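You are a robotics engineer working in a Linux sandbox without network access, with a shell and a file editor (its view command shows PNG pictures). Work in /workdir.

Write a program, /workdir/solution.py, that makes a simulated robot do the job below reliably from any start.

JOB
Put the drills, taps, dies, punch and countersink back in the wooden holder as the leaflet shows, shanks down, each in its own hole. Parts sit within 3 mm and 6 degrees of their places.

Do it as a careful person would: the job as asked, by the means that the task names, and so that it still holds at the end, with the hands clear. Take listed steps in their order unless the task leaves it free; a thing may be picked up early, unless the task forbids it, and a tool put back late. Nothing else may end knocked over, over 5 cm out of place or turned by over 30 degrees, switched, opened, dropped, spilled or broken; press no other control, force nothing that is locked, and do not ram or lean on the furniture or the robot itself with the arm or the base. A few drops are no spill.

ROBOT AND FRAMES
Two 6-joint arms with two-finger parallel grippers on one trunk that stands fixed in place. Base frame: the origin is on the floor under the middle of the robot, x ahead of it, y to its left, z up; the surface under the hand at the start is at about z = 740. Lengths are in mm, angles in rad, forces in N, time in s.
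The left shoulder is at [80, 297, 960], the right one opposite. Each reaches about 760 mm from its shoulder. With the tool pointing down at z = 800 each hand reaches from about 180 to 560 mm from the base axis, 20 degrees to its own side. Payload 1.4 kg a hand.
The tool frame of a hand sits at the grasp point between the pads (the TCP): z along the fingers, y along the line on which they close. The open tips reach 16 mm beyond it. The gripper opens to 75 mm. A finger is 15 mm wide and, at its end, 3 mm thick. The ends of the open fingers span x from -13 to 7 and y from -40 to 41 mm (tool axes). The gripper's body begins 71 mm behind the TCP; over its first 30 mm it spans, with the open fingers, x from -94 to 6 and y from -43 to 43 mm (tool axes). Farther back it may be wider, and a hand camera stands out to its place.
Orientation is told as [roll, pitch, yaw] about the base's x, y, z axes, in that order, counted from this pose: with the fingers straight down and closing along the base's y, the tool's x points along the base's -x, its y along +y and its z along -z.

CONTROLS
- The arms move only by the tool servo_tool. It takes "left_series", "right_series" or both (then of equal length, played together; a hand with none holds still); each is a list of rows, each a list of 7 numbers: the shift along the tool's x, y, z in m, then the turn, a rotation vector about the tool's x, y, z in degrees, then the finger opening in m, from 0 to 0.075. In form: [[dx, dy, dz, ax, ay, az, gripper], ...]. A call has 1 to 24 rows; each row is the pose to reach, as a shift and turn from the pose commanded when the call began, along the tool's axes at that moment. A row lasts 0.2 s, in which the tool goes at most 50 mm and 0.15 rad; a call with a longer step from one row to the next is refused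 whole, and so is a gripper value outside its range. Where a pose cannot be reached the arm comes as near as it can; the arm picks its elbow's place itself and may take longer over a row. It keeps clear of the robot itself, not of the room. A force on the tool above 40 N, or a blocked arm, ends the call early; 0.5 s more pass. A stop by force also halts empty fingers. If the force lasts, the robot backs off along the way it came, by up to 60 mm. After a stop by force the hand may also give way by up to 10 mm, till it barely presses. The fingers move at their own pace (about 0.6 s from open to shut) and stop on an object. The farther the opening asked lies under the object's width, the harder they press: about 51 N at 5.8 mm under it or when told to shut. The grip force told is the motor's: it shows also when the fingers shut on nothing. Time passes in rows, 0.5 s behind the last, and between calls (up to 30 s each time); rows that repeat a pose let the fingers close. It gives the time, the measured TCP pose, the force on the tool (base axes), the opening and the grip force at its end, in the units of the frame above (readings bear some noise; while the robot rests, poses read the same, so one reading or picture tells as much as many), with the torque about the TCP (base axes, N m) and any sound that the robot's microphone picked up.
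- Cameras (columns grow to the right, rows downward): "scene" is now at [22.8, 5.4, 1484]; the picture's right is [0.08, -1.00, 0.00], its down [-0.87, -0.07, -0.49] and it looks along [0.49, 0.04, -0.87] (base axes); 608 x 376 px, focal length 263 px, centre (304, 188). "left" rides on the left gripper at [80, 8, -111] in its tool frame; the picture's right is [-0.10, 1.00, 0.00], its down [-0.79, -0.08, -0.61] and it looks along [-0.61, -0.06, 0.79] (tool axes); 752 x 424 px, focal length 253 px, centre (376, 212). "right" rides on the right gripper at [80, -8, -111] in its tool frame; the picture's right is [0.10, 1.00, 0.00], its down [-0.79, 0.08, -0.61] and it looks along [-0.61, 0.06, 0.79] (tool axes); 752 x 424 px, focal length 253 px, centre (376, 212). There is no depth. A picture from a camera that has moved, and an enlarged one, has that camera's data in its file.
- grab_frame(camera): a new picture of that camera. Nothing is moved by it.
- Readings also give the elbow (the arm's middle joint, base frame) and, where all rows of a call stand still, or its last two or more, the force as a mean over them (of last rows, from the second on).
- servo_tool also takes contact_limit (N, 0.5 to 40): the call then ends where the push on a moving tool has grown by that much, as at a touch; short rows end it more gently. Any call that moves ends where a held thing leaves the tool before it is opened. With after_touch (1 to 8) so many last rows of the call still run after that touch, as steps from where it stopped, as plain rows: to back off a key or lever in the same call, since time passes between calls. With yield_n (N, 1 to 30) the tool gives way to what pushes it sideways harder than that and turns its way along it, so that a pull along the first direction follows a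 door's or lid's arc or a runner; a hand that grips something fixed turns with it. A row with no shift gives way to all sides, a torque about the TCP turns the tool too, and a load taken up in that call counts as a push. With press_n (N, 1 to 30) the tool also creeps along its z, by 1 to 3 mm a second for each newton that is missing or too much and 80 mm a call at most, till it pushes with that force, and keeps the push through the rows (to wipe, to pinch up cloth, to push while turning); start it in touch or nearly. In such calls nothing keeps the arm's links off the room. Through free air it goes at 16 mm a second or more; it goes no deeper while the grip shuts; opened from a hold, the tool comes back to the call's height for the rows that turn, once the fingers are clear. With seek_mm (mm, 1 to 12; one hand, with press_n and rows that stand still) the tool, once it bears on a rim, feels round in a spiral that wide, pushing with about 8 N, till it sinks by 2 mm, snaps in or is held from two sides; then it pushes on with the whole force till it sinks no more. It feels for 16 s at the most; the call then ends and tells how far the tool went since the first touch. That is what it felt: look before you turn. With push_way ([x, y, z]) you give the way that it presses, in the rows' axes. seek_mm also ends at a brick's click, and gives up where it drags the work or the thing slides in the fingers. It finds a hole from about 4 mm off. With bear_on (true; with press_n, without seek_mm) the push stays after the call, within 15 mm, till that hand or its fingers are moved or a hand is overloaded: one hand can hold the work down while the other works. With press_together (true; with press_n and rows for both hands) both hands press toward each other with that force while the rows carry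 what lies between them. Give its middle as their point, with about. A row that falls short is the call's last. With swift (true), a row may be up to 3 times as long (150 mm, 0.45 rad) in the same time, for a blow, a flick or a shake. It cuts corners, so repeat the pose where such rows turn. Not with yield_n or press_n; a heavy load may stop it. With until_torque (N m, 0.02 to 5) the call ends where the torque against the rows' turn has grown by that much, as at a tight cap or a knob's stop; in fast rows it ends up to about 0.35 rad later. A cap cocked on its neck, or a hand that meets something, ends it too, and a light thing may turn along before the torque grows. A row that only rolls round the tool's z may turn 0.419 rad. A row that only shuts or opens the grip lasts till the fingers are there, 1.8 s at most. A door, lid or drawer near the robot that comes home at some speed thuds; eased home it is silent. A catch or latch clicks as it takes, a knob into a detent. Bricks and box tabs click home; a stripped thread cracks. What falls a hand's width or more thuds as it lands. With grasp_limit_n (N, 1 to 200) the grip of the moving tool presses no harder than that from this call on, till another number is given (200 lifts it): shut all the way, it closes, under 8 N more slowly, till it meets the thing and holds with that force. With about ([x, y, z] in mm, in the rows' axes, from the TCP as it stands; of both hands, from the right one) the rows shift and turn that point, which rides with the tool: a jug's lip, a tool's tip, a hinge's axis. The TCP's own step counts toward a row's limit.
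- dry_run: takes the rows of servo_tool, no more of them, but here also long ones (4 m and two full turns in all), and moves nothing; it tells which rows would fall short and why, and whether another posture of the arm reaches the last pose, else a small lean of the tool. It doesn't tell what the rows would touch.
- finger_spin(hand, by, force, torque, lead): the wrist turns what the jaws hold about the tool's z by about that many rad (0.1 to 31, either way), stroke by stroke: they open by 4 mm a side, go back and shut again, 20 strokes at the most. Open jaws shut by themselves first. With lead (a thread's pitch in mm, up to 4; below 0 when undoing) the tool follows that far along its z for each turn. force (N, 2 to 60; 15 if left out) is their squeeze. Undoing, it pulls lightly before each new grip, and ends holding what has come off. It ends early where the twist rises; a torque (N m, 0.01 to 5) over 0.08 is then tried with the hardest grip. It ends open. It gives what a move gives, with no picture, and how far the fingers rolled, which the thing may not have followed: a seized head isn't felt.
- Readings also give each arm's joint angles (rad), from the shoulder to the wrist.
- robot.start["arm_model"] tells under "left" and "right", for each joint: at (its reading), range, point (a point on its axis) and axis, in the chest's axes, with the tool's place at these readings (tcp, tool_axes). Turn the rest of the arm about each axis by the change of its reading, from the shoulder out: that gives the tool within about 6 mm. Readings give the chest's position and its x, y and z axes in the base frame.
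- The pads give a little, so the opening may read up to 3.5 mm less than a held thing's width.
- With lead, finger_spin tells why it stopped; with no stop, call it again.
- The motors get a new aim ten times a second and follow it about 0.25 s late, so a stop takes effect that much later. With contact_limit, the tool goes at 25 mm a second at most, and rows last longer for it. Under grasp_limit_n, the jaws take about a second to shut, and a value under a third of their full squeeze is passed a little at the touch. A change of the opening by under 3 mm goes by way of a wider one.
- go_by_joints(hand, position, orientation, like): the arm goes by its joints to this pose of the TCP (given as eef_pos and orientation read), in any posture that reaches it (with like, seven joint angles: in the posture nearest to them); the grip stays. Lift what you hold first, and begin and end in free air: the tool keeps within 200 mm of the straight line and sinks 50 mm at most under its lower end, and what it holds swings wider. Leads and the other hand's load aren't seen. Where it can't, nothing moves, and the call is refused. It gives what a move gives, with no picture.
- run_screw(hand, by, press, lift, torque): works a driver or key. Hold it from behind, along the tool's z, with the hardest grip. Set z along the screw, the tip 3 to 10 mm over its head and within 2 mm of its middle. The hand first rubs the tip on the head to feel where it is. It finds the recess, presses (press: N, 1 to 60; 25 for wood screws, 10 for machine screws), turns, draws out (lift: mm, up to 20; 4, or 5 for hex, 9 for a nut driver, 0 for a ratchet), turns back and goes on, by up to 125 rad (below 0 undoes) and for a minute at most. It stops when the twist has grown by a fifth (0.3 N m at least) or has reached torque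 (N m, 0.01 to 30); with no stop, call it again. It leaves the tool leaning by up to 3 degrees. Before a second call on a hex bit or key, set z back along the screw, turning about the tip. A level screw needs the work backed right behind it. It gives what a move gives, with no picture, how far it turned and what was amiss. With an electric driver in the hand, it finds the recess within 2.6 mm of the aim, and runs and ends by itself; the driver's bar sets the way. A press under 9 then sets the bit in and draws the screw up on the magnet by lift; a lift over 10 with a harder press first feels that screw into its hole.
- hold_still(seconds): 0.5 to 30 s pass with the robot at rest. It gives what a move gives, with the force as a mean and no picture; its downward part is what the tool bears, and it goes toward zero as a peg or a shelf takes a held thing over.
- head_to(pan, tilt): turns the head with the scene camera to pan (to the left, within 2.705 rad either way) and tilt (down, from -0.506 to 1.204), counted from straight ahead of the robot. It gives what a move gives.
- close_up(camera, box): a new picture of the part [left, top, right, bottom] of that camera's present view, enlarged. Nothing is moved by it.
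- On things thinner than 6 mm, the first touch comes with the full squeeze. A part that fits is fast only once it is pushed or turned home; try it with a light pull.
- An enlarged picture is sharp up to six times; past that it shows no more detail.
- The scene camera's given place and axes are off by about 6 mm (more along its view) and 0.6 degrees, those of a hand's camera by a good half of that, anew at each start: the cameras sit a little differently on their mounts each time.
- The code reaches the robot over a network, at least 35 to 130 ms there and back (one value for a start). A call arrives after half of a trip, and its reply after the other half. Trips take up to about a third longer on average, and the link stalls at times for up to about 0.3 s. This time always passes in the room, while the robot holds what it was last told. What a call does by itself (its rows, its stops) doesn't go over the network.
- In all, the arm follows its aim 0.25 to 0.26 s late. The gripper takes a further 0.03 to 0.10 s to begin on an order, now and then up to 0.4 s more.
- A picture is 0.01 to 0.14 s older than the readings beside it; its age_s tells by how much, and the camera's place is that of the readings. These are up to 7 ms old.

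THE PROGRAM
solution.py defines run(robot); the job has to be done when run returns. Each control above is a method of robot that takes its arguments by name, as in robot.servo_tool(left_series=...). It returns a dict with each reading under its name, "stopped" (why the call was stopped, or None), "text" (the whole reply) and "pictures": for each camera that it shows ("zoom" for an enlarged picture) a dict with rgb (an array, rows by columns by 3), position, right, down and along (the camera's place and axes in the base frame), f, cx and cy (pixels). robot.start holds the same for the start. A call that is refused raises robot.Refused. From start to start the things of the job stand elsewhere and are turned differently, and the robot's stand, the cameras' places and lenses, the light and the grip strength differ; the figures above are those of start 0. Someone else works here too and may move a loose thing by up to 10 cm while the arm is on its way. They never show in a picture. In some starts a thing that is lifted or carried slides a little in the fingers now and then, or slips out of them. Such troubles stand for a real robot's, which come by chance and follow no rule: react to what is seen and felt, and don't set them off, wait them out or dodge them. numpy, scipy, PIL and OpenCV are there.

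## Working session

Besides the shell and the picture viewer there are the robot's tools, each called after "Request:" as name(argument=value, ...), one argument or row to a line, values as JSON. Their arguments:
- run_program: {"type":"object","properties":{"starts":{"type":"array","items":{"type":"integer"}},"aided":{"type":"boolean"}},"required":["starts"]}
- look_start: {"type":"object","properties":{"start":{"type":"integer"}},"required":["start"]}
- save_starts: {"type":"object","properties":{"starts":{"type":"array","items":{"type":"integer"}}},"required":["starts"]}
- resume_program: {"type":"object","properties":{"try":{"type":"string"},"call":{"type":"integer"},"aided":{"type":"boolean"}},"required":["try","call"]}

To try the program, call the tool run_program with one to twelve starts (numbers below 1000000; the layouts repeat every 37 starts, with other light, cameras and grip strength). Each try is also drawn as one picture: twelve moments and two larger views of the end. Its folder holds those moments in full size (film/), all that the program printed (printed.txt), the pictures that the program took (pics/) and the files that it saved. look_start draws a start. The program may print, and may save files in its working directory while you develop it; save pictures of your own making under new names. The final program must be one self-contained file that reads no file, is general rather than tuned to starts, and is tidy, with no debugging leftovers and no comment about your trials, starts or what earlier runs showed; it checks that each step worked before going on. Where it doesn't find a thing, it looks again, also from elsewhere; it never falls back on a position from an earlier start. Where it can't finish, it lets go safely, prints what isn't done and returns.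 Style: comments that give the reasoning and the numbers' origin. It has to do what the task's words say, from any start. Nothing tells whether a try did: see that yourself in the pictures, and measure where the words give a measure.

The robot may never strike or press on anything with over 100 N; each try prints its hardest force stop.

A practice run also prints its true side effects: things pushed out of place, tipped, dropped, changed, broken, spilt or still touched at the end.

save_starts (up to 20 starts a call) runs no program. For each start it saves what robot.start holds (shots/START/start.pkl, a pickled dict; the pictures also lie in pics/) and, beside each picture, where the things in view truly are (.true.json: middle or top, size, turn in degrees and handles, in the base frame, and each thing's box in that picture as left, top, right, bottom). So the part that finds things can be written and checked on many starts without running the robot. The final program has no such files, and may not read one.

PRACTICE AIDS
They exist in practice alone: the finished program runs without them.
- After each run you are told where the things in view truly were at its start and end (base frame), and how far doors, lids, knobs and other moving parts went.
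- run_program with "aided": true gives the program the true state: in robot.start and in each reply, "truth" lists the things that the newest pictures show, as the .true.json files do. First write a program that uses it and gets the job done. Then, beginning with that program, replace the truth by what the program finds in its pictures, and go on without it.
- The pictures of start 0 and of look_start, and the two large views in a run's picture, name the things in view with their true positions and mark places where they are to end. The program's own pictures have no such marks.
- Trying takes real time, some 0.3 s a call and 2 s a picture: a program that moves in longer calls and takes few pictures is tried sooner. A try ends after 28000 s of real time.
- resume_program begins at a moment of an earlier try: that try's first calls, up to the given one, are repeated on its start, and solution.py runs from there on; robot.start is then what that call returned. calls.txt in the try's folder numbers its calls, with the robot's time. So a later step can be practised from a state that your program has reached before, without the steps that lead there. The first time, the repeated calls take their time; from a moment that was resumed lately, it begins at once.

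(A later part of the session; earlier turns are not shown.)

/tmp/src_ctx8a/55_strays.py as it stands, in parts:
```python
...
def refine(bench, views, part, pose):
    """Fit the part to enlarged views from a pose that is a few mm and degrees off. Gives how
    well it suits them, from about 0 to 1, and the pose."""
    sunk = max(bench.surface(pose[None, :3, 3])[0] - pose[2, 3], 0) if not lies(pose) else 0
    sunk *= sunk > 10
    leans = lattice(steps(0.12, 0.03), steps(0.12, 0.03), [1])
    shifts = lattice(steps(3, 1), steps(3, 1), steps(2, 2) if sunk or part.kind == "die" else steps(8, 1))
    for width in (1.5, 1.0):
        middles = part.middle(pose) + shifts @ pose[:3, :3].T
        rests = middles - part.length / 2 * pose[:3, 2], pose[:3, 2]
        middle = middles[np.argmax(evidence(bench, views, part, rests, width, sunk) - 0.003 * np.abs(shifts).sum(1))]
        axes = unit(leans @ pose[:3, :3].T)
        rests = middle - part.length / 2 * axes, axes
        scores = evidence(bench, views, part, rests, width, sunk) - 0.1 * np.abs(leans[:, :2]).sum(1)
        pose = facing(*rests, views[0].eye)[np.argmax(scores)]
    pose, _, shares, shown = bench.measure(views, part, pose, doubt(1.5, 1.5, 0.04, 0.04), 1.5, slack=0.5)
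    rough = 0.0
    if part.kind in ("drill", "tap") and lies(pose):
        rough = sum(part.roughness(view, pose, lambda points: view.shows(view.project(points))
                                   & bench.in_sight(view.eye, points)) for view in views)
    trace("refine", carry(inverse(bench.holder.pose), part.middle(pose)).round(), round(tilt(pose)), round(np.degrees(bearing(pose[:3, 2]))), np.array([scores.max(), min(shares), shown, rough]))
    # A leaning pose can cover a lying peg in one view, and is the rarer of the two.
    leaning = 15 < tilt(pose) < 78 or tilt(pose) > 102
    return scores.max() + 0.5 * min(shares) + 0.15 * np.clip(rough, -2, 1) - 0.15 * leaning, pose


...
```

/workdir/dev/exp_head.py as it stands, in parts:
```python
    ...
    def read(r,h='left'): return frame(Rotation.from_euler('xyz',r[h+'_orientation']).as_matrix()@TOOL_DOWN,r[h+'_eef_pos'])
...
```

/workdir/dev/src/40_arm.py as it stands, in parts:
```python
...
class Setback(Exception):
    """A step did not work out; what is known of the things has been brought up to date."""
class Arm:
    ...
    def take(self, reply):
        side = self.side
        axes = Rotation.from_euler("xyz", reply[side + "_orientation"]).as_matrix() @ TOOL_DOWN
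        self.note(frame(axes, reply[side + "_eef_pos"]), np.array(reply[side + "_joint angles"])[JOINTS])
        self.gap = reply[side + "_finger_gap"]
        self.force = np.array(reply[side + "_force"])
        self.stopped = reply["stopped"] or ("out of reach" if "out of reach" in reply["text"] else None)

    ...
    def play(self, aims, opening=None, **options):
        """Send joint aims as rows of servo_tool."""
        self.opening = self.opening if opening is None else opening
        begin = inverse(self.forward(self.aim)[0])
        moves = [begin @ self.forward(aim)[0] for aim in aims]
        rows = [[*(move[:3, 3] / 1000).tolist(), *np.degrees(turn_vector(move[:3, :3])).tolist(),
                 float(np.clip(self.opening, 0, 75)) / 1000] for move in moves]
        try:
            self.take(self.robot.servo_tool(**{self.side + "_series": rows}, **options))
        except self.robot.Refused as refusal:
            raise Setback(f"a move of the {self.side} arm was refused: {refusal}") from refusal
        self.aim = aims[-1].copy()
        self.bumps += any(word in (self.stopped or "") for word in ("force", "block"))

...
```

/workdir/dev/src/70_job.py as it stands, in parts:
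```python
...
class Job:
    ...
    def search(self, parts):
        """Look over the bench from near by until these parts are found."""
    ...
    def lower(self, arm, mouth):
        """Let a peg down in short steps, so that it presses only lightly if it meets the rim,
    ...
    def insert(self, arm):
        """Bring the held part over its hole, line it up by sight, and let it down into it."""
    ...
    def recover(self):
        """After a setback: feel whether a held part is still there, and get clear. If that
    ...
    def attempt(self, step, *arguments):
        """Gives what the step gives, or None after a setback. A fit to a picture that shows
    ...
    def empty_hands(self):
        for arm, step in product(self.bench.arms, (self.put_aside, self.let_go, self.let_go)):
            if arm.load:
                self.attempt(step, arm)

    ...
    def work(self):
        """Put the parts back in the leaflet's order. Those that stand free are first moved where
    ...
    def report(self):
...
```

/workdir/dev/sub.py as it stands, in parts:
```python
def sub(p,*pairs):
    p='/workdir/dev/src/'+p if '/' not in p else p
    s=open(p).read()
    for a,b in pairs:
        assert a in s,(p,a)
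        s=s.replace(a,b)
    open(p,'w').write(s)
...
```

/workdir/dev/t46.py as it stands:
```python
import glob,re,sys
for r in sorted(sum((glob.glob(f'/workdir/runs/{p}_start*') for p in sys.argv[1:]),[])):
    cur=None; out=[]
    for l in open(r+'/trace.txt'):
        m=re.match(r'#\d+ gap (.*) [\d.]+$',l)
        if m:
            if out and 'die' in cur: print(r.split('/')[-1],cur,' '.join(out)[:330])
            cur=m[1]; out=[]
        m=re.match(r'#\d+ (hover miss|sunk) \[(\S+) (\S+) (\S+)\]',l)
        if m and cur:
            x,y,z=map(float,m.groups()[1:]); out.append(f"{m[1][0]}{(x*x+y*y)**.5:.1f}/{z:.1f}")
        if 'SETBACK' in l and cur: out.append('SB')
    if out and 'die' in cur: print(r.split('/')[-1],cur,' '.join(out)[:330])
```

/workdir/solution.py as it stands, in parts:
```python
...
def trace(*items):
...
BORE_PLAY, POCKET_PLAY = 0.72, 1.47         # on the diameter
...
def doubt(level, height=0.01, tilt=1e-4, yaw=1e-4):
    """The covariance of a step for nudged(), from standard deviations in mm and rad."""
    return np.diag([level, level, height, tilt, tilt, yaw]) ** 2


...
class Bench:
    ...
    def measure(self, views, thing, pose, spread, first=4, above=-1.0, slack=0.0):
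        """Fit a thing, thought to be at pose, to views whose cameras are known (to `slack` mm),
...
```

```bash
cd /workdir/dev; cat src/70_job.py
```

```text
# ---------------------------------------------------------------------------------------
# The job
# ---------------------------------------------------------------------------------------

# Spots in the holder's frame that are looked at, in turn, for things that are missing.
SEARCH_SPOTS = ((-40, 170), (-120, -330), (60, -330), (90, -90), (-150, -60), (90, 150), (-140, 280))
STEPS_PER_TURN = 20     # a part takes two steps, and up to six more each time that it falls
ROUNDS = 3


class Job:
    def __init__(self, robot):
        self.robot = robot
        self.bench = Bench(robot)
        self.planner = Planner(self.bench)
        self.setbacks = 0       # with the part that is being put back

    # --- finding things ---

    def find_holder(self):
        """Spread the hands high over the bench, then take the likeliest holder that the hands'
        cameras confirm."""
        bench = self.bench
        for ahead, aside, lean in ((290, 230, 5), (260, 330, 15), (330, 150, 10)):
            for arm in bench.arms:
                spot = (ahead, aside * np.sign(arm.base[1]), BENCH_Z + 230)
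                self.planner.move(arm, frame(hand_axes(0, lean), spot), opening=60)
                arm.find_fingers()
            views = [arm.picture() for arm in bench.arms]
            scene = View(self.robot.grab_frame(camera="scene")["pictures"]["scene"])
            for source in (scene, *views):
                for _, bench.holder.pose in sorted(bench.holder_candidates(source), key=lambda c: -c[0])[:2]:
                    oriented = [(arm, view) for arm, view in zip(bench.arms, views) if bench.orient(arm, view, True)]
                    if oriented:
                        bench.find_leaflet(scene)
                        for arm, view in oriented:
                            bench.take_stock(arm, view)
                        return True
            bench.holder.pose = None
        return False

    def search(self, parts):
        """Look over the bench from near by until these parts are found."""
        bench, planner = self.bench, self.planner
        for spot in SEARCH_SPOTS:
            if all(part.place for part in parts):
                return
            point = carry(bench.holder.pose, [(*spot, 10)])
            for arm in sorted(bench.arms, key=lambda arm: norm(point - arm.base)):
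                pose = planner.viewpoint(arm, point, 300, 30)
                if pose is not None:
                    planner.travel(arm, pose, 60)
                    arm.find_fingers()
                    bench.take_stock(arm, bench.look(arm))
                    break

    def watch(self, spot):
        """Have both hands' cameras look at the spot, from two sides. Gives the arms that do."""
        planner, lookers, across = self.planner, [], None
        for arm in sorted(self.bench.arms, key=lambda arm: norm(spot - arm.base)):
            pose = planner.viewpoint(arm, spot[None], 280, 45 if lookers else 25, across)
            if pose is None and lookers:
                pose = planner.viewpoint(arm, spot[None], 280, 45)
            if pose is not None and planner.try_travel(arm, pose, 70, shy=bool(lookers)):
                lookers.append(arm)
                across = np.degrees(bearing(pose[:3, 2]))
        return lookers

    def search_stray(self, part):
        """Look for a part that has gone missing: round its last place, then farther and farther."""
        bench = self.bench
        spots = carry(bench.holder.pose, [(*spot, 0) for spot in SEARCH_SPOTS])
        for x, y, _ in (part.last, *sorted(spots, key=lambda spot: norm(spot - part.last))):
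            spot = np.array([x, y, BENCH_Z + UPPER_TIER + 10])
            lookers = self.watch(spot)
            pose = find_stray(bench, lookers, part, spot) if lookers else None
            if pose is not None:
                return self.settle(part, pose)

    def settle(self, part, pose):
        """Note where the part has been seen, and whether that is home. The bounds leave room for
        the hole's play and the errors of sight, and lie within the job's 3 mm and 6 degrees."""
        miss = pose[:3, 3] - self.bench.home_of(part)
        trace("settle", part.name, miss, tilt(pose))
        if norm(miss[:2]) < 2.0 and abs(miss[2]) < (2.0 if part.kind == "die" else 3.0) and tilt(pose) < 4.5:
            part.place, part.pose = "seat", frame(None, self.bench.home_of(part))
            return
        feet, _ = standing(self.bench, part, pose[None, :3, 3])
        flat = tilt(pose) < 4 and abs(feet[0, 2] - pose[2, 3]) < 3
        part.place, part.pose = "loose", frame(None, feet[0]) if flat else pose

    def sight(self, arm, part, level):
        """Measure the part from the hand that is about to take it. Someone may have moved it."""
        bench = self.bench
        view = bench.look(arm, part.middle(part.pose) if lies(part.pose) else carry(part.pose, min(part.length, 20) * UP), 2)
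        racked = part.place == "rack"
        if racked and bench.rack in view.anchors:
            return
        # What the view cannot show is taken on trust. Over the rack's far end it shows only the peg.
        there = not racked or len(bench.visible(view, bench.rack)) <= 40
        if bench.shown(view, part, part.pose) > 0.35:
            share, *found = bench.examine(arm, view, part, part.pose, 1 if racked else level)
            there = share > (0.3 if part.kind == "tap" else 0.45)
            if there:
                part.pose, arm.error, arm.spread = found
        if not there:
            if racked:
                self.follow_rack()
            else:
                part.forget()
            raise Setback(f"the {part.name} is not where it was")

    def follow_rack(self):
        """Look for the rack round its last place."""
        bench = self.bench
        for arm in self.watch(carry(bench.rack.pose, RACK_TOP * UP)):
            view = bench.look(arm)
            bench.cover_grippers(view)
            if bench.find_rack(view):
                return

    # --- taking a part ---

    def pick(self, part, arm, tool, opening):
        """Take the part, with the tool at that pose if the part is where it is thought to be."""
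        bench, planner = self.bench, self.planner
        grasp, flat = inverse(part.pose) @ tool, lies(part.pose)
        way = UP if flat or part.kind == "die" else part.pose[:3, 2]

        def over(lift):
            return shifted(part.pose @ grasp, lift * way)

        clear = carry(part.pose, part.skin)[:, 2].max() - carry(tool, FINGER_END)[:, 2].min() + 22
        planner.travel(arm, over(clear), opening, onward=[over(0)])
        bench.look(arm)
        self.sight(arm, part, 3)
        if norm(offset(arm.pose(), over(clear))[:2]) > 2:
            planner.move(arm, over(clear - 8))
        if flat:
            # A lying peg is only caught from right on the surface. The arm comes to rest some
            # millimetres high or low, so the tips are aimed under it, which the soft arm takes up.
            planner.move(arm, over(12), over(-6), row_mm=8, touching=True)
            bench.look(arm)
            trace("pick miss", offset(arm.pose(), over(0))[:3])
        else:
            self.close_in(arm, part, over)
        arm.grip(0, rows=4)
        trace("gap", part.name, arm.gap)
        if not self.holds(arm, part):
            arm.grip(opening, rows=3)
            planner.move(arm, shifted(arm.pose(), clear * way))
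            part.forget()
            raise Setback(f"the {part.name} is not between the fingers")
        arm.load, arm.hold, part.place = part, centred(inverse(arm.pose()) @ part.pose), "hand"
        planner.move(arm, shifted(arm.pose(), (RACK_TOP + 5) * way), row_mm=10)

    def close_in(self, arm, part, over):
        """Lower the open fingers round an upright part, again and again till they rest right.
        over(lift) gives the tool's pose at that height over the grip."""
        # Ahead, sideways and in height. The higher a die, the more of the tips meets it, and
        # sideways the jaws draw it to them.
        allowed = np.array((0.17 * part.length, 3.0, 0.2 * part.length) if part.kind == "die" else (2.0, 2.0, 4.0))
        for attempt in range(5):
            self.planner.move(arm, over(12), over(0), row_mm=12)
            self.sight(arm, part, 1.2)
            miss, jaws = offset(arm.pose(), over(0))[:3], arm.pose()[:3, 1]
            trace("pick miss", miss)
            if np.all(np.abs([miss @ np.cross(jaws, UP), miss @ jaws, miss[2]]) < allowed * (1 + attempt / 5)):
                return
        raise Setback(f"the fingers do not come to rest at the {part.name}")

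    @staticmethod
    def holds(arm, part):
        """The pads give, so the gap may read up to 3.5 mm under the part's width."""
        return 2 * part.shank - 4 < arm.gap < 2 * part.radius + 2

    # --- putting it down ---

    def post_watcher(self, arm, spot, heading):
        """Have the other hand's camera look at the spot from the side. Gives the arms that see it."""
        planner, watcher = self.planner, self.planner.other(arm)
        points = spot + np.outer((4, 12, 22), UP)
        if not planner.sees(watcher, watcher.pose(), points, heading):
            pose = planner.viewpoint(watcher, points, 290, 55, heading)
            if pose is None or not planner.try_travel(watcher, pose, 60, shy=True):
                return [arm]
            self.bench.look(watcher)
        return [watcher, arm]

    def views_of_load(self, arm, lookers):
        foot = (arm.pose() @ arm.hold)[:3, 3]
        return [self.bench.look(looker, foot, np.clip(norm(looker.camera()[:3, 3] - foot) / 90, 2.5, 4))
                for looker in lookers]

    def fit_load(self, arm, views, pose, spread, above=-1.0):
        """Fit the held part to the views, and note how it sits in the fingers if they show it."""
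        pose, _, shares, _ = self.bench.measure(views, arm.load, pose, spread, 2, above)
        trace("load", shares, offset(arm.pose() @ arm.hold, pose)[:3], np.degrees(offset(arm.pose() @ arm.hold, pose)[3:5]))
        if min(shares) > 0.3:
            arm.hold = inverse(arm.pose()) @ pose
        return min(shares) > 0.3

    def gauge(self, arm, lookers):
        """Measure afresh how the part sits in the fingers. It may have swung about the line
        between the pads, or slid, so such poses are tried before each fit: first for its axis,
        then along that for its end."""
        bench, part, views = self.bench, arm.load, self.views_of_load(arm, lookers)
        models = [bench.visible(view, part, arm.pose() @ arm.hold) for view in views]

        def likeliest(poses, width, costs, toll=0.0):
            scores = sum(scan(view, edges, poses, width, toll) for view, edges in zip(views, models))
            return poses[np.argmax(scores - costs)]

        swings = np.radians(steps(18, 3) if part.kind == "die" else steps(30, 1.5))
        swung = np.array([frame(turn([0, a, 0]), PINCH - turn([0, a, 0]) @ PINCH) for a in swings])
        index, ahead, slides = lattice(range(len(swings)), steps(4, 1), np.arange(-4, 7 if part.kind == "die" else 18)).T
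        index = index.astype(int)
        poses = (arm.pose() @ flat_frames(np.outer(ahead, (1, 0, 0)), 0) @ swung[index] @ arm.hold
                 @ flat_frames(np.outer(slides, -UP), 0))
        pose = likeliest(poses, 1.5, 0.2 * np.abs(swings[index]) + 0.006 * ahead ** 2 + 0.004 * np.abs(slides))
        shifts = lattice(steps(2, 1), steps(2, 1), steps(2, 1))
        pose = likeliest(flat_frames(shifts, 0) @ pose, 1.0, 0.005 * np.linalg.norm(shifts, axis=1))
        if part.kind != "die":
            pose = bench.measure(views, part, pose, doubt(2, 0.1, 0.03), 2, above=6)[0]
            models = [part.profile(carry(inverse(pose), view.eye)) for view in views]
            for view in views:
                bench.cover_grippers(view)
                # The dark hole right under it would pass for more of its shank.
                view.cover(circle_edge(bench.seat_of(part), part.shank + 2, ANY, 12)[:, :3])
            slides = np.arange(-10, 25, 0.5)
            poses = pose @ flat_frames(np.outer(slides, -UP), 0)
            pose = likeliest(poses, 0.7, 0.001 * np.abs(slides), 0.25 if part.kind == "tap" else 0.5)
        if not self.fit_load(arm, views, pose, doubt(2, 1, 0.03)):
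            raise Setback(f"the {part.name} cannot be made out in the fingers")

    def track(self, arm, lookers):
        """Where the held part's foot is, or None if the part has shifted in the fingers. The
        foot's rim is not used, as it cannot be told from the hole's close under it."""
        views = self.views_of_load(arm, lookers)
        if self.fit_load(arm, views, arm.pose() @ arm.hold, doubt(0.4, 0.2, 0.004), above=2.0):
            return (arm.pose() @ arm.hold)[:3, 3]
        return None

    def lower(self, arm, mouth):
        """Let a peg down in short steps, so that it presses only lightly if it meets the rim,
        where the soft arm would skid. Gives whether it went in."""
        part = arm.load
        depth = min(part.depth, grip_height(arm.hold))
        foot = (arm.pose() @ arm.hold)[:3, 3] - mouth
        for step in (foot[2] + 6, 12, 12, 12):
            self.planner.move(arm, shifted(arm.pose(), -min(step, foot[2] + depth + 3) * UP), row_mm=5, touching=True)
            self.bench.look(arm, mouth, 2.5)
            foot = (arm.pose() @ arm.hold)[:3, 3] - mouth
            trace("sunk", foot, arm.force)
            if norm(foot[:2]) > 2.0:
                return False
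            if -foot[2] > 0.8 * depth:
                break
        return -foot[2] > 0.4 * depth

    def slide_in(self, arm, mouth, lookers):
        """Let a die down. If it comes to lie on the rim of its pocket, slide it toward the middle
        till it drops in. Gives whether it did, and where the mouth of the pocket seems to be."""
        depth, foot = min(arm.load.depth, grip_height(arm.hold)), (arm.pose() @ arm.hold)[:3, 3]
        step = (foot[2] - mouth[2] + 6) * -UP
        for _ in range(5):
            self.planner.move(arm, shifted(arm.pose(), step), row_mm=5, touching=True)
            last, foot = foot, self.track(arm, lookers)
            trace("sunk", None if foot is None else foot - mouth, arm.force)
            if foot is None or norm((foot - mouth)[:2]) > 7:
                break
            off, height = norm((foot - mouth)[:2]), foot[2] - mouth[2]
            if height < -0.4 * depth and off < 2.0:
                return True, mouth
            stalled = abs(foot[2] - last[2]) < 0.3 and height < 2
            if stalled and len(lookers) == 1 and (height > 0.4 or off < 1.2):
                # One camera alone misjudges the distance by up to 3 mm. A die that stalls where it
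                # seems free in truth lies on the chamfer, which tells by how much.
                sight = foot - arm.camera()[:3, 3]
                mouth = mouth + sight * (height + 0.3) / sight[2]
            # The soft arm lags some 2 mm behind where the die drags on the wood.
            aside = (foot - mouth) * [1, 1, 0]
            step = -3 * UP - (aside + 2 * unit(aside) if norm(aside) > 1.2 else 0)
        return False, mouth

    def stand(self, arm):
        """The axes for holding() in which the held part goes into its hole."""
        bench, part = self.bench, arm.load
        # Even if it has slid up in the fingers, they stay over the holder. It needs only to be
        # started into its hole, far enough to drop the rest of the way.
        above, least = (0, 1.3) if part.kind == "die" else (8, 0.5 * part.depth)
        depth = min(part.depth, grip_height(arm.hold) - above)
        score, spun = self.planner.stance(arm, part, arm.hold, frame(None, bench.seat_of(part) - depth * UP),
                                          2 * part.radius + RELEASE_ROOM, Obstacles(bench, [part]))
        if score < 0 or depth < least:
            raise Setback(f"the {part.name} cannot be put in as it is held")
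        return spun[:3, :3]

    def insert(self, arm):
        """Bring the held part over its hole, line it up by sight, and let it down into it."""
        bench, planner, part = self.bench, self.planner, arm.load
        mouth, stand = bench.seat_of(part), self.stand(arm)

        def over(lift):
            return holding(arm.hold, frame(stand, mouth + lift * UP))

        planner.travel(arm, over(25), onward=[over(-part.depth)])
        bench.look(arm)
        lookers = self.post_watcher(arm, mouth, np.degrees(bearing(stand[:, 0])))
        # The base joint has backlash, so it is always brought in from the same side.
        aside = 5 * np.cross(UP, unit((mouth - arm.base) * [1, 1, 0]))
        foot, may_drop = None, False
        for attempt in range(14):
            if foot is None:
                before = over(0)
                self.gauge(arm, lookers)
                if norm(offset(before, over(0))[3:]) > 0.06:
                    stand = self.stand(arm)     # it has swung, so the hand leans otherwise
                    planner.move(arm, over(30))
            planner.move(arm, shifted(over(20), aside), over(12), over(4), row_mm=8)
            foot = self.track(arm, lookers)
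            trace("hover miss", None if foot is None else foot - mouth)
            if foot is None:
                planner.move(arm, over(25))
                continue
            off = norm((foot - mouth)[:2])
            if may_drop and off < POCKET_PLAY / 2 and foot[2] - mouth[2] < 4.5:
                break
            if off <= min(1.0 + 0.1 * attempt, 1.5):
                if part.kind == "die":
                    sunk, mouth = self.slide_in(arm, mouth, lookers)
                    # If it is held so low that the fingers land first, it has to slip in by itself.
                    may_drop = len(lookers) == 2
                else:
                    sunk = self.lower(arm, mouth)
                if sunk:
                    break
                planner.move(arm, shifted(arm.pose(), 30 * UP))
                foot = None
        else:
            raise Setback(f"the {part.name} does not go into its hole")
        self.release(arm, frame(None, bench.home_of(part)))
        self.check(part, lookers)

    def check(self, part, lookers):
        """See whether the part, which is thought to be in its hole, sits there as it should."""
        bench = self.bench
        views = [bench.look(looker, bench.seat_of(part), 2.5) for looker in lookers]
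        spread = doubt(1, 3 if part.kind == "die" else 1, 0.05)
        pose, _, shares, shown = bench.measure(views, part, part.pose, spread, 3)
        trace("check", part.name, shares, shown)
        if shown < 0.15 and part.place == "seat":
            return      # these views cannot tell, and an earlier one could
        self.settle(part, pose)
        if part.place != "seat" or np.mean(shares) < 0.4:
            part.forget()

    def set_down(self, arm, rests):
        """Put the held part on the bench, in the first of these poses that the arm can give it.
        Gives whether there was one."""
        planner, part = self.planner, arm.load
        obstacles = Obstacles(self.bench, [part])
        for rest in rests:
            score, spun = planner.stance(arm, part, arm.hold, rest, 2 * part.radius + RELEASE_ROOM, obstacles)
            tool = holding(arm.hold, spun)
            if score > 0 and planner.try_travel(arm, shifted(tool, 25 * UP)):
                self.bench.look(arm)
                # What falls the last bit would roll or topple, so the aim lies under the bench.
                for under in (4, 9):
                    planner.move(arm, shifted(tool, -under * UP), row_mm=6, touching=True)
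                    self.bench.look(arm)
                    miss = part.middle(arm.pose() @ arm.hold) - part.middle(rest)
                    trace("set down", part.name, miss)
                    if miss[2] < 1:
                        break
                self.release(arm, shifted(rest, miss * [1, 1, 0]))
                return True
        return False

    def let_go(self, arm):
        """The last resort: lower the part as it is held, on a free spot if the arm gets there, till
        it or the hand touches, and open."""
        part, pose = arm.load, arm.pose()
        skin = carry(pose, np.vstack([carry(arm.hold, part.skin), gripper_skin(round(arm.gap))]))
        lowest = np.r_[pose[:2, 3], skin[:, 2].min()]
        for rest in islice(self.planner.layouts(part, frame(None, lowest)), 8):
            if self.planner.try_travel(arm, shifted(pose, rest[:3, 3] + 25 * UP - lowest)):
                break
        lowest += (arm.pose() - pose)[:3, 3]
        drop = lowest[2] - self.bench.surface(lowest[None])[0]
        arm.move(shifted(arm.pose(), -drop * UP), row_mm=5, touching=True, contact_limit=15)
        try:
            self.release(arm, arm.pose() @ arm.hold)
        finally:
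            if not arm.load:
                part.forget()

    def release(self, arm, pose):
        """Let go of the part, which should then be at that pose, and lift the hand off it."""
        part = arm.load
        arm.grip(2 * part.radius + RELEASE_ROOM, rows=3)
        arm.load = arm.hold = None
        part.place, part.pose = "loose", pose
        self.planner.move(arm, shifted(arm.pose(), 30 * UP), row_mm=12)

    # --- the steps, and what to do when one fails ---

    def recover(self):
        """After a setback: feel whether a held part is still there, and get clear. If that
        was not enough, also put the part down, so that it is taken afresh."""
        planner = self.planner
        for arm in self.bench.arms:
            part = arm.load
            if part:
                arm.grip(0, rows=3)
                part.pose = arm.pose() @ arm.hold
                if not self.holds(arm, part):
                    trace("LOST", part.name, carry(inverse(self.bench.holder.pose), part.pose[:3, 3]), arm.gap)
                    arm.load = arm.hold = None
                    part.forget()
            if arm.pose()[2, 3] < BENCH_Z + 130:
                planner.move(arm, planner.raised(arm, arm.pose(), arm.pose()[2, 3] + 36))
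        if self.setbacks % 2 == 0:
            for arm in self.bench.arms:
                if arm.load:
                    self.put_aside(arm)
            for arm in self.bench.arms:
                planner.make_way(arm)
                self.bench.look(arm)        # from up there, a wrong fit of the arm comes to light

    def put_aside(self, arm):
        """Lay the held part on the bench if the hold allows that, else stand it there."""
        part, here = arm.load, arm.pose()[:3, 3]
        steep = abs(arm.hold[0, 2]) > 0.8 and part.kind != "die"
        likes = [frame(turn([0, np.pi / 2, 0]), here), frame(None, here)][0 if steep else 1:]
        if not self.set_down(arm, (rest for like in likes for rest in self.planner.layouts(part, like))):
            self.let_go(arm)

    def stage(self, part, home=()):
        """Move the part to where it is easier to take. Gives whether there was such a place."""
        plan = self.planner.staging(part, home)
        trace("staging", part.name, plan and carry(inverse(self.bench.holder.pose), part.middle(plan[1])))
        if plan:
            grip, rest = plan
            self.pick(part, *grip)
            if not self.set_down(grip[0], [rest]):
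                self.put_aside(grip[0])
        return bool(plan)

    def advance(self, part, before):
        """Take the next step with the part; False if there is none for now. While the parts
        `before` it are still to go in, it is only moved if they would be in the way of taking it."""
        bench = self.bench
        if part.place is None:
            if part.last is None:
                self.search([part])
            else:
                self.search_stray(part)
            return part.place is not None
        if part.place == "hand":
            step = self.put_aside if before else self.insert
            step(next(arm for arm in bench.arms if arm.load))
            return True
        grip = self.planner.grip(part, part.pose, frame(None, bench.home_of(part)), before)
        trace("grip", part.name, grip and (grip[0].side, round(tilt(grip[1] @ frame(TOOL_DOWN))), grip[2]))
        if not grip:
            return self.stage(part, before)
        if not before:
            self.pick(part, *grip)
        return not before

    def attempt(self, step, *arguments):
        """Gives what the step gives, or None after a setback. A fit to a picture that shows
        nothing of its thing may have no solution, which counts as one too."""
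        try:
            return step(*arguments)
        except (Setback, ValueError) as setback:
            print(f"Setback: {setback}.") if 0 else trace("SETBACK", str(setback) if isinstance(setback, Setback) else __import__("traceback").format_exc())
            self.setbacks += 1
        with suppress(Setback):     # the next step begins from whatever state this leaves
            self.recover()
        return None

    def put_back(self, part, before=()):
        """Go on with the part till it is home, there is no way on, or an arm has bumped thrice."""
        arms, self.setbacks = self.bench.arms, 0
        allowed = sum(arm.bumps for arm in arms) + 3
        for _ in range(STEPS_PER_TURN):
            if part.place == "seat" or sum(arm.bumps for arm in arms) >= allowed:
                break
            self.planner.whim = 2.0 * min(self.setbacks, 4)
            outcome = self.attempt(self.advance, part, before)
            if outcome is False:
                break
            if outcome is None and part.place == "loose" and self.setbacks % 3 == 0:
                part.forget()       # perhaps it is not as it was seen
        self.empty_hands()

    def empty_hands(self):
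        for arm, step in product(self.bench.arms, (self.put_aside, self.let_go, self.let_go)):
            if arm.load:
                self.attempt(step, arm)

    def review(self):
        """Look once more at every part that has been put back: a later one may have upset it."""
        bench = self.bench
        lookers = self.watch(carry(bench.holder.pose, (TAP_ROW, COLUMNS[2], UPPER_TIER)))
        for part in bench.parts:
            if part.place == "seat" and lookers:
                self.check(part, lookers)
        return True

    def work(self):
        """Put the parts back in the leaflet's order. Those that stand free are first moved where
        the others would bar the way to them. What is left or found amiss gets another turn."""
        parts = self.bench.parts
        if not any(self.attempt(self.find_holder) for _ in range(2)):
            return
        self.attempt(self.search, parts)
        for index, part in enumerate(parts):
            if part.place == "loose":
                self.put_back(part, before=parts[:index])
        for _ in range(ROUNDS):
            for part in parts:
                self.put_back(part)
            any(self.attempt(self.review) for _ in range(2))
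            if all(part.place == "seat" for part in parts):
                break
        for arm in self.bench.arms:
            self.attempt(self.planner.make_way, arm)

    def report(self):
        states = {"rack": "is still in the rack", "loose": "is not in its place",
                  "hand": "could not be put down", None: "was not found"}
        left = [f"the {part.name} {states[part.place]}" for part in self.bench.parts if part.place != "seat"]
        if self.bench.holder.pose is None:
            print("Not done: the holder was not found, and nothing has been moved.")
        elif left:
            print("Not done: " + "; ".join(left) + ".")
        else:
            print("All the parts are in the holder.")


def run(robot):
    job = Job(robot)
    job.work()
    job.report()
```

```bash
cd /workdir/dev; python3 t46.py 035 | tail -12; grep -n "M8 die" ../runs/035_start145/trace.txt | head -20; cat harness.py | head -80
```

```text
035_start144 M12 die h1.9/3.6 h1.5/3.5 h2.2/4.6 h0.9/3.1 s0.8/-4.7
035_start144 M10 die h2.0/0.2 h1.7/0.7 h3.6/1.0 h2.6/0.2 h2.1/7.0 h2.5/7.9 h3.6/0.2 h0.6/4.0 s1.0/-2.1
035_start144 M8 die h1.5/3.7 h1.0/4.1 s4.6/0.7 s0.7/0.5 s0.2/-1.0 s1.1/-1.9
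035_start145 M16 die h0.5/5.7 s0.6/-3.7
035_start145 M12 die h3.6/6.8 h0.5/5.4 s0.8/-2.7
035_start145 M10 die h2.7/1.9 h3.0/3.6 h1.5/0.9 h1.6/7.7 h1.2/3.4 s1.2/-2.2
035_start145 M8 die h2.0/0.4 h2.2/2.7 h2.7/3.0 h2.0/4.9 h2.2/3.3 h0.1/3.0 s3.7/0.1 s2.6/0.2 s1.7/0.2 s0.8/0.5 s3.6/0.2 h0.8/2.0 s2.5/0.0 s2.8/0.1 s0.4/0.1 s3.3/0.4 s0.9/0.3 h2.2/2.1 h1.4/3.6 s5.2/0.1 s2.0/0.2 s1.4/0.2 s1.0/0.2 s4.1/0.3 h0.8/3.7 s4.4/0.0 s3.6/0.2 s1.9/0.2 s1.5/0.2 s1.6/0.3 h2.7/3.5 h3.4/3.6 h2.0/1.7 h0.8/5.1 s4.4/-0.0 s3.5/0.1 s1.9/
035_start145 M8 die h2.2/1.9 h3.0/2.7 h0.6/3.0 s1.3/-2.4
035_start147 M16 die h2.7/2.4 h3.3/2.4 h1.1/3.5 s0.6/-4.6
035_start147 M12 die h2.1/2.2 h1.6/3.2 h0.9/4.0 s1.3/-4.5
035_start147 M10 die h2.4/3.6 h1.1/4.0 h1.4/2.7 h0.8/4.7 s1.0/-2.1
035_start147 M8 die h1.6/4.1 h1.1/2.1 s1.3/-2.0
17:#8 examine M8 die [-154.99 191.15 0] [-0.14 0.04 0.21] [0.13 1]
26:#9 examine M8 die [-135.26 -82.89 -0] [-0.17 0.15 0.35] [0.9 1]
100:#34 grip M8 die [left 30 40]
572:#511 grip M8 die [left 30 40]
575:#516 examine M8 die [-135.6 -83.2 0] [-0.02 -0 0.01] [0.88 1]
578:#519 examine M8 die [-135.79 -82.76 -0] [0.01 0 -0.01] [0.92 1]
582:#521 examine M8 die [-135.71 -82.83 -0] [0.02 -0.01 -0.01] [0.89 1]
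586:#523 examine M8 die [-135.86 -82.94 -0] [-0.01 -0 0] [0.88 1]
590:#525 examine M8 die [-135.65 -82.57 -0] [0.05 0 -0.02] [0.9 1]
593:#526 gap M8 die 23.4
767:#665 SETBACK the M8 die does not go into its hole
768:#667 SETBACK the M8 die cannot be put in as it is held
771:#674 set down M8 die [-1.41 -0.43 -0.54]
774:#680 grip M8 die [left 30 40]
777:#684 examine M8 die [-155.23 -9.49 0] [-0.01 0 0.01] [0.88 1]
780:#686 examine M8 die [-155.73 -9.4 0] [-0.04 0 0.02] [0.94 1]
783:#687 gap M8 die 23.4
807:#712 check M8 die [0.98 0.83] 0.63
808:#712 settle M8 die [1.12 0.08 -0.3] 1.4


# ---- dev harness ----
import sys, copy, pickle, time, traceback, json
_run = run
class Counted:
    def __init__(s, r): s.r = r; s.n = 0; s.start = r.start; s.Refused = r.Refused; s.clock = 0
    def __getattr__(s, name):
        f = getattr(s.r, name)
        def g(*a, **k):
            s.n += 1; out = f(*a, **k); s.clock = out.get('clock', s.clock)
            if 'truth' in out and name in ('grab_frame','close_up'): TRUTH[s.n] = out['truth']
            if name == 'servo_tool':
                sd = 'left' if 'left_series' in k else 'right'
                MOVES.append(f"#{s.n} {sd} rows {len(k[sd+'_series'])} pos {np.round(out[sd+'_eef_pos'])} ori {np.round(out[sd+'_orientation'],2)} F {np.round(out[sd+'_force'])} gap {out[sd+'_finger_gap']} elbow {np.round(out[sd+'_elbow'])} q {np.round(out[sd+'_joint angles'],2)} by {sys._getframe(3).f_code.co_name}<{sys._getframe(4).f_code.co_name}")
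            if s.n > LIMIT: raise KeyboardInterrupt
            if out.get('stopped'): trace('STOPPED', s.n, out['stopped'])
            t = out.get('text', '')
            for l in t.splitlines():
                if any(w in l.lower() for w in ('sound', 'thud', 'click', 'short', 'heard')): trace('TEXT', s.n, l[:200])
            return out
        return g
LIMIT = 10**6; MOVES = []; LOG = []; TRUTH = {}; DUMPS = []
def snap(b):
    return dict(things={getattr(t,'name',type(t).__name__):(t.pose, getattr(t,'place',None), t.spread) for t in (b.holder,b.rack,b.leaflet,*b.parts)},
                arms=[dict({k:v for k,v in vars(a).items() if k in ('angles','error','spread','gap','opening','mount','hold','aim','told','mount_share')}, load=a.load and a.load.name) for a in b.arms])
def run(robot):
    R = Counted(robot); t0 = time.time(); pickle.dump(dict(robot.start), open('start.pkl', 'wb'))
    _trace = globals()['trace']
    globals()['trace'] = lambda *a: _trace(f'#{R.n}', *a)
    _pic, _meas = Arm.picture, Bench.measure
    def pic(self, *a, **k):
        v = _pic(self, *a, **k); v.n = R.n; return v
    def meas(self, views, thing, *a, **k):
      out = _meas(self, views, thing, *a, **k)
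      for view in views:
        e = self.visible(view, thing, out[0])
        LOG.append((getattr(view, 'n', -1), view.camera, getattr(thing, 'name', 'rack'), out[0], min(out[2]), carry(out[0], e.points).astype('f4')))
      return out
    Arm.picture, Bench.measure = pic, meas
    _vol = Job.views_of_load
    def vol(self, arm, lookers):
        views = _vol(self, arm, lookers)
        DUMPS.append((sys._getframe(1).f_code.co_name, arm.side, [(v.n, v.camera) for v in views], copy.deepcopy(snap(self.bench))))
        return views
    Job.views_of_load = vol
    _ex = Bench.examine
    def ex(self, arm, view, part, rough, level):
        if level < 4: DUMPS.append(('examine', arm.side, [(view.n, view.camera)], copy.deepcopy(snap(self)), part.name))
        self.seen = rough
        out = _ex(self, arm, view, part, rough, level)
        LOG.append((view.n, view.camera, part.name, self.seen, out[0], carry(self.seen, self.visible(view, part, self.seen).points).astype('f4')))
        return out
    Bench.examine = ex
    G = globals(); _rf, _lr = G['refine'], G['likely_rests']
    def rf(bench, views, part, pose):
        out = _rf(bench, views, part, pose)
        DUMPS.append(('refine', None, [(v.n, v.camera) for v in views], copy.deepcopy(snap(bench)), part.name, pose, out))
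        for view in views: LOG.append((view.n, view.camera, part.name, out[1], out[0], carry(out[1], bench.visible(view, part, out[1]).points).astype('f4')))
        return out
    def lr(bench, views, part, centre):
        DUMPS.append(('stray', None, [(v.n, v.camera) for v in views], copy.deepcopy(snap(bench)), part.name, centre))
        return _lr(bench, views, part, centre)
    G['refine'], G['likely_rests'] = rf, lr
    _init = Job.__init__; J = []
    def init(self, r): _init(self, r); J.append(self)
    Job.__init__ = init
    try: _run(R)
    except BaseException as e:
        TRACE.append(traceback.format_exc()); print('EXC', repr(e)[:150])
    finally:
        open('trace.txt', 'w').write('\n'.join(TRACE) + '\n')
        b = J[0].bench; open('moves.txt', 'w').write('\n'.join(MOVES) + '\n')
        pickle.dump((LOG, b.holder.pose), open('log.pkl', 'wb'))
        pickle.dump((DUMPS, TRUTH, snap(b)), open('dumps.pkl', 'wb'))
        print('calls', R.n, 'clock', round(R.clock), 'real', round(time.time() - t0), 'seated', sum(p.place == 'seat' for p in b.parts), 'setbacks', sum('SETBACK' in l for l in TRACE), 'lost', sum('LOST' in l for l in TRACE))
```

```bash
cd /workdir/dev; sed -n 593,680p ../runs/035_start145/trace.txt | grep -v orient | cut -c1-170; grep -E "^#5(3|4|5)[0-9] " ../runs/035_start145/moves.txt | cut -c1-210
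```

```text
#526 gap M8 die 23.4
#535 load [0.81 1] [3.68 -1.31 0.57] [-0.26 0]
#538 load [0.78 0.97] [0.03 0.05 0.04] [0.02 -0.04]
#538 hover miss [0.04 1.96 0.41]
#541 load [0.65 1] [0.05 -0.05 -0.03] [0 -0.05]
#541 hover miss [-2.12 0.67 2.71]
#544 load [0.82 1] [-0.03 0.06 0.03] [0.02 -0.02]
#544 hover miss [-2.57 0.82 3.03]
#547 load [0.89 1] [-0.01 -0.01 0] [0.02 -0.02]
#547 hover miss [1.74 0.92 4.89]
#550 load [0.88 1] [-0.02 0.01 0.01] [0 -0.02]
#550 hover miss [-2.15 -0.34 3.27]
#553 load [0.82 0.97] [-0.05 0.03 0.03] [0 -0.01]
#553 hover miss [-0.1 -0.08 3.04]
#556 load [0.88 1] [-0.09 0.06 0.04] [0.02 -0.01]
#556 sunk [3.34 -1.51 0.08] [-4.1 2 4.4]
#559 load [0.78 1] [-0.03 0.01 0.02] [0.01 -0.01]
#559 sunk [2.36 -1.07 0.18] [6.6 -2 -0.5]
#562 load [0.67 1] [0.05 -0.06 -0.03] [-0 -0.02]
#562 sunk [1.52 -0.81 0.17] [4.2 -1.3 -2.2]
#565 load [0.73 1] [0.01 0 -0] [-0 -0.02]
#565 sunk [0.71 -0.31 0.49] [4.7 0.8 -2.2]
#568 load [0.66 1] [-0.01 -0.01 0] [-0.01 -0.01]
#568 sunk [3.35 -1.36 0.24] [-5.4 1.9 2.6]
#571 load [0.89 0.96] [-0.1 -0.05 0.01] [-0.27 -0.1]
#574 load [0.81 1] [0.22 -0.05 -0.06] [0.03 -0.01]
#574 hover miss [-0.65 0.45 2.04]
#577 load [0.61 1] [-0.02 0.06 0] [0.03 -0.02]
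#577 sunk [2.25 -1.03 0.01] [-0.2 1.2 3.6]
#580 load [0.61 1] [-0 -0.01 0] [0.02 -0.01]
#580 sunk [2.5 -1.2 0.13] [4.9 -0.7 -0.4]
#583 load [0.78 1] [0.03 -0.01 -0.02] [0.03 -0.02]
#583 sunk [-0.03 -0.36 0.1] [4.2 -1.3 -1.9]
#586 load [0.67 1] [-0.02 0.02 0.01] [0.01 0]
#586 sunk [2.93 -1.59 0.37] [1.8 0.3 1.7]
#589 load [0.77 1] [-0.03 0.02 0.01] [0.01 -0]
#589 sunk [0.66 -0.61 0.27] [2.6 -2 -1.4]
#592 load [0.89 0.96] [-0.07 -0.01 -0.05] [0.08 0.15]
#595 load [0.72 1] [0.16 -0.04 -0] [0.02 -0.03]
#595 hover miss [-1.74 1.36 2.14]
#598 load [0.73 1] [0.01 0.02 0.01] [0.01 0]
#598 hover miss [1.24 -0.54 3.64]
#530 left rows 1 pos [498. 135. 798.] ori [ 0.   -0.48 -0.33] F [ 2. -1.  2.] gap 23.4 elbow [ 232.  235. 1167.] q [0.36 0.67 0.   1.71 0.28 1.59 0.03] by move<follow
#532 right rows 12 pos [336.  59. 898.] ori [ 0.06 -0.79  0.44] F [2. 2. 2.] gap 59.8 elbow [ 112. -219. 1213.] q [1.   0.29 0.   1.98 0.13 1.9  0.4 ] by move<follow
#536 left rows 4 pos [497. 138. 775.] ori [ 0.   -0.49 -0.32] F [1. 1. 1.] gap 23.4 elbow [ 240.  232. 1160.] q [0.36 0.71 0.   1.75 0.19 1.59 0.03] by move<insert
#539 left rows 6 pos [495. 137. 776.] ori [ 0.01 -0.49 -0.33] F [-0.  2.  2.] gap 23.4 elbow [ 237.  232. 1162.] q [0.36 0.7  0.   1.76 0.19 1.6  0.03] by move<insert
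#542 left rows 6 pos [494. 136. 777.] ori [ 0.   -0.48 -0.33] F [-0.  2.  0.] gap 23.4 elbow [ 238.  232. 1162.] q [0.36 0.7  0.   1.75 0.2  1.59 0.03] by move<insert
#545 left rows 6 pos [498. 136. 778.] ori [ 0.01 -0.49 -0.33] F [-4.  2.  1.] gap 23.4 elbow [ 238.  232. 1162.] q [0.36 0.7  0.   1.75 0.2  1.6  0.03] by move<insert
#548 left rows 5 pos [495. 135. 777.] ori [ 0.01 -0.49 -0.33] F [-0.  0.  1.] gap 23.4 elbow [ 237.  232. 1162.] q [0.37 0.7  0.   1.76 0.19 1.6  0.03] by move<insert
#551 left rows 6 pos [496. 135. 777.] ori [ 0.   -0.49 -0.33] F [-0.  1.  1.] gap 23.4 elbow [ 239.  232. 1161.] q [0.36 0.7  0.   1.75 0.2  1.59 0.03] by move<insert
#554 left rows 2 pos [500. 134. 773.] ori [ 0.   -0.5  -0.33] F [-4.  2.  4.] gap 23.4 elbow [ 241.  231. 1159.] q [0.37 0.72 0.   1.75 0.18 1.59 0.03] by move<slide_in
#557 left rows 2 pos [499. 134. 775.] ori [ 0.   -0.52 -0.33] F [ 7. -2. -0.] gap 23.4 elbow [ 238.  232. 1161.] q [0.36 0.7  0.   1.77 0.15 1.59 0.03] by move<slide_in
```

```bash
cd /workdir/dev; cp -r src /tmp/src_ctx9a; cp -r src src_before_tidy; grep -n "evenly\|\.force\b\|mount_share\|\.seen\b" src/*.py harness.py t4*.py | cut -c1-120 | head -20
cat > final.py <<'EOF'
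"""Builds /workdir/solution.py without the dev traces."""
import glob, re
text = "".join(open(f).read() for f in sorted(glob.glob('/workdir/dev/src/*.py')) if '05_trace' not in f)
lines = [l for l in text.split('\n') if not re.match(r'\s*trace\(', l) and not l.rstrip().endswith('# trace')]
text = '\n'.join(lines).strip('\n') + '\n'
assert 'trace' not in text.lower(), [l for l in lines if 'trace' in l.lower()]
compile(text, 'solution.py', 'exec')
open('/workdir/solution.py', 'w').write(text)
print(len(lines), 'lines', len(text), 'bytes')
EOF
cat > lint.py <<'EOF'
import ast, re, sys
src = open('/workdir/solution.py').read(); L = src.split('\n'); tree = ast.parse(src)
W = int(sys.argv[1]) if len(sys.argv) > 1 else 110
print('long:', [(i + 1, len(l)) for i, l in enumerate(L) if len(l) > W])
print('trailing:', [i + 1 for i, l in enumerate(L) if l != l.rstrip()])
loads = [n.id for n in ast.walk(tree) if isinstance(n, ast.Name) and isinstance(n.ctx, ast.Load)]
attrs = [n.attr for n in ast.walk(tree) if isinstance(n, ast.Attribute) and isinstance(n.ctx, ast.Load)]
for n in ast.walk(tree):
    if isinstance(n, (ast.FunctionDef, ast.ClassDef)) and n.name not in loads + attrs and not n.name.startswith('__'): print('unused def', n.name)
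    if isinstance(n, ast.Attribute) and isinstance(n.ctx, ast.Store) and n.attr not in attrs: print('unused attr', n.attr, n.lineno)
    if isinstance(n, (ast.Import, ast.ImportFrom)):
        for a in n.names:
            if (a.asname or a.name) not in loads: print('unused import', a.name)
    if isinstance(n, ast.FunctionDef):
        ld = {m.id for m in ast.walk(n) if isinstance(m, ast.Name) and isinstance(m.ctx, ast.Load)}
        st = {m.id for m in ast.walk(n) if isinstance(m, ast.Name) and isinstance(m.ctx, ast.Store)} | {a.arg for a in n.args.args}
        un = st - ld - {'_', 'self'}
        if un: print('unused local', n.name, un)
for n in tree.body:
    if isinstance(n, ast.Assign):
        for m in ast.walk(n):
            if isinstance(m, ast.Name) and isinstance(m.ctx, ast.Store) and m.id not in loads: print('unused const', m.id)
print('words:', [(i + 1, l.strip()) for i, l in enumerate(L) if re.search(r'(?i)\b(trial|trials|start \d|runs?|tried|debug|todo|truth|earlier|previous)\b', l) and ('#' in l or '"""' in l)])
EOF
cat > /tmp/e1.py <<'EOF'
import sys; sys.path.insert(0,'/workdir/dev')
from sub import *
sub('70_job.py',
 ('''        """Gives what the step gives, or None after a setback. A fit to a picture that shows
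        nothing of its thing may have no solution, which counts as one too."""
        try:
            return step(*arguments)
        except (Setback, ValueError) as setback:
            print(f"Setback: {setback}.") if 0 else trace("SETBACK", str(setback) if isinstance(setback, Setback) else __import__("traceback").format_exc())
            self.setbacks += 1
        with suppress(Setback):     # the next step begins from whatever state this leaves
            self.recover()
        return None
''','''        """Gives what the step gives, or None after a setback. A refused call counts as one too,
        and so does a fit that has no edges or no solution because the picture shows too little."""
        setbacks = (Setback, self.robot.Refused, IndexError, ValueError)
        try:
            return step(*arguments)
        except setbacks as setback:
            print(f"Setback: {setback}.")
            trace("SETBACK", str(setback) if isinstance(setback, Setback) else __import__("traceback").format_exc())
            self.setbacks += 1
        with suppress(*setbacks):       # the next step begins from whatever state this leaves
            self.recover()
        return None

    def insist(self, step):
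        """Give the step a second go if the first comes to nothing."""
        return self.attempt(step) or self.attempt(step)
'''),
 ('if not any(self.attempt(self.find_holder) for _ in range(2)):','if not self.insist(self.find_holder):'),
 ('any(self.attempt(self.review) for _ in range(2))','self.insist(self.review)'),
 ('''            stalled = abs(foot[2] - last[2]) < 0.3 and height < 2
            if stalled''','''            stalled = abs(foot[2] - last[2]) < 0.3 and height < 2
            if stalled and len(lookers) == 2 and off < POCKET_PLAY / 2:
                return True, mouth      # it is free over the pocket, so the fingers have landed
            if stalled'''),
 ('''        till it drops in. Gives whether it did, and where the mouth of the pocket seems to be."""''',
  '''        till it drops in. Gives whether it can be let go, and where the pocket's mouth seems to be."""'''),
 ('''    job.work()
    job.report()''','''    try:
        job.work()
    finally:
        job.empty_hands()
        job.report()'''),
)
sub('40_arm.py',
 ('self.force = np.array(reply[side + "_force"])','self.force = np.array(reply[side + "_force"])  # trace'),
 ('''        try:
            self.take(self.robot.servo_tool(**{self.side + "_series": rows}, **options))
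        except self.robot.Refused as refusal:
            raise Setback(f"a move of the {self.side} arm was refused: {refusal}") from refusal
''','''        self.take(self.robot.servo_tool(**{self.side + "_series": rows}, **options))
'''))
sub('55_strays.py',
 ('pose, _, shares, shown = bench.measure(views, part, pose, doubt(1.5, 1.5, 0.04, 0.04), 1.5, slack=0.5)','pose, _, shares, _ = bench.measure(views, part, pose, doubt(1.5, 1.5, 0.04, 0.04), 1.5, slack=0.5)'),
 ('min(shares), shown, rough]','min(shares), rough]'))
EOF
python3 /tmp/e1.py; python3 final.py; python3 lint.py
```

```text
src/20_edges.py:75:    def evenly(self, count):
src/40_arm.py:50:        self.mount_share = 0.0
src/40_arm.py:138:        self.force = np.array(reply[side + "_force"])
src/40_arm.py:210:        if self.mount_share > 0.75:
src/40_arm.py:220:        if shares[0] > max(0.5, self.mount_share):
src/40_arm.py:221:            self.mount, self.mount_share = shifted(self.told_mount, -shift), shares[0]
src/50_bench.py:284:        self.seen = seeming  # trace
src/70_job.py:254:            trace("sunk", foot, arm.force)
src/70_job.py:269:            trace("sunk", None if foot is None else foot - mouth, arm.force)
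harness.py:26:                arms=[dict({k:v for k,v in vars(a).items() if k in ('angles','error','spread','gap','openi
harness.py:50:        self.seen = rough
harness.py:52:        LOG.append((view.n, view.camera, part.name, self.seen, out[0], carry(self.seen, self.visible(view,
2307 lines 121317 bytes
long: [(620, 111), (630, 120), (648, 123), (685, 123), (692, 121), (756, 113), (922, 118), (1128, 118), (1159, 111), (1205, 116), (1215, 116), (1249, 112), (1265, 116), (1307, 116), (1323, 117), (1348, 119), (1399, 117), (1493, 127), (1501, 118), (1520, 117), (1521, 118), (1531, 120), (1595, 112), (1631, 112), (1672, 122), (1795, 117), (1856, 125), (1921, 115), (1926, 111), (1973, 121), (1977, 111), (2008, 118)]
trailing: []
unused def run
unused def evenly
unused local edges {'eye'}
unused local marks {'eye'}
words: [(1441, "PINCH = np.array([1.5, 0.0, 12.5])      # a part's axis runs through here, between the tips"), (1467, 'Its axis runs through `pinch`, unless the tips are to reach `beyond` it."""'), (1475, '"""The holds to be tried for taking the part from one pose to another, each with its cost."""'), (2035, '# seems free in truth lies on the chamfer, which tells by how much.'), (2108, 'return      # these views cannot tell, and an earlier one could')]
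```

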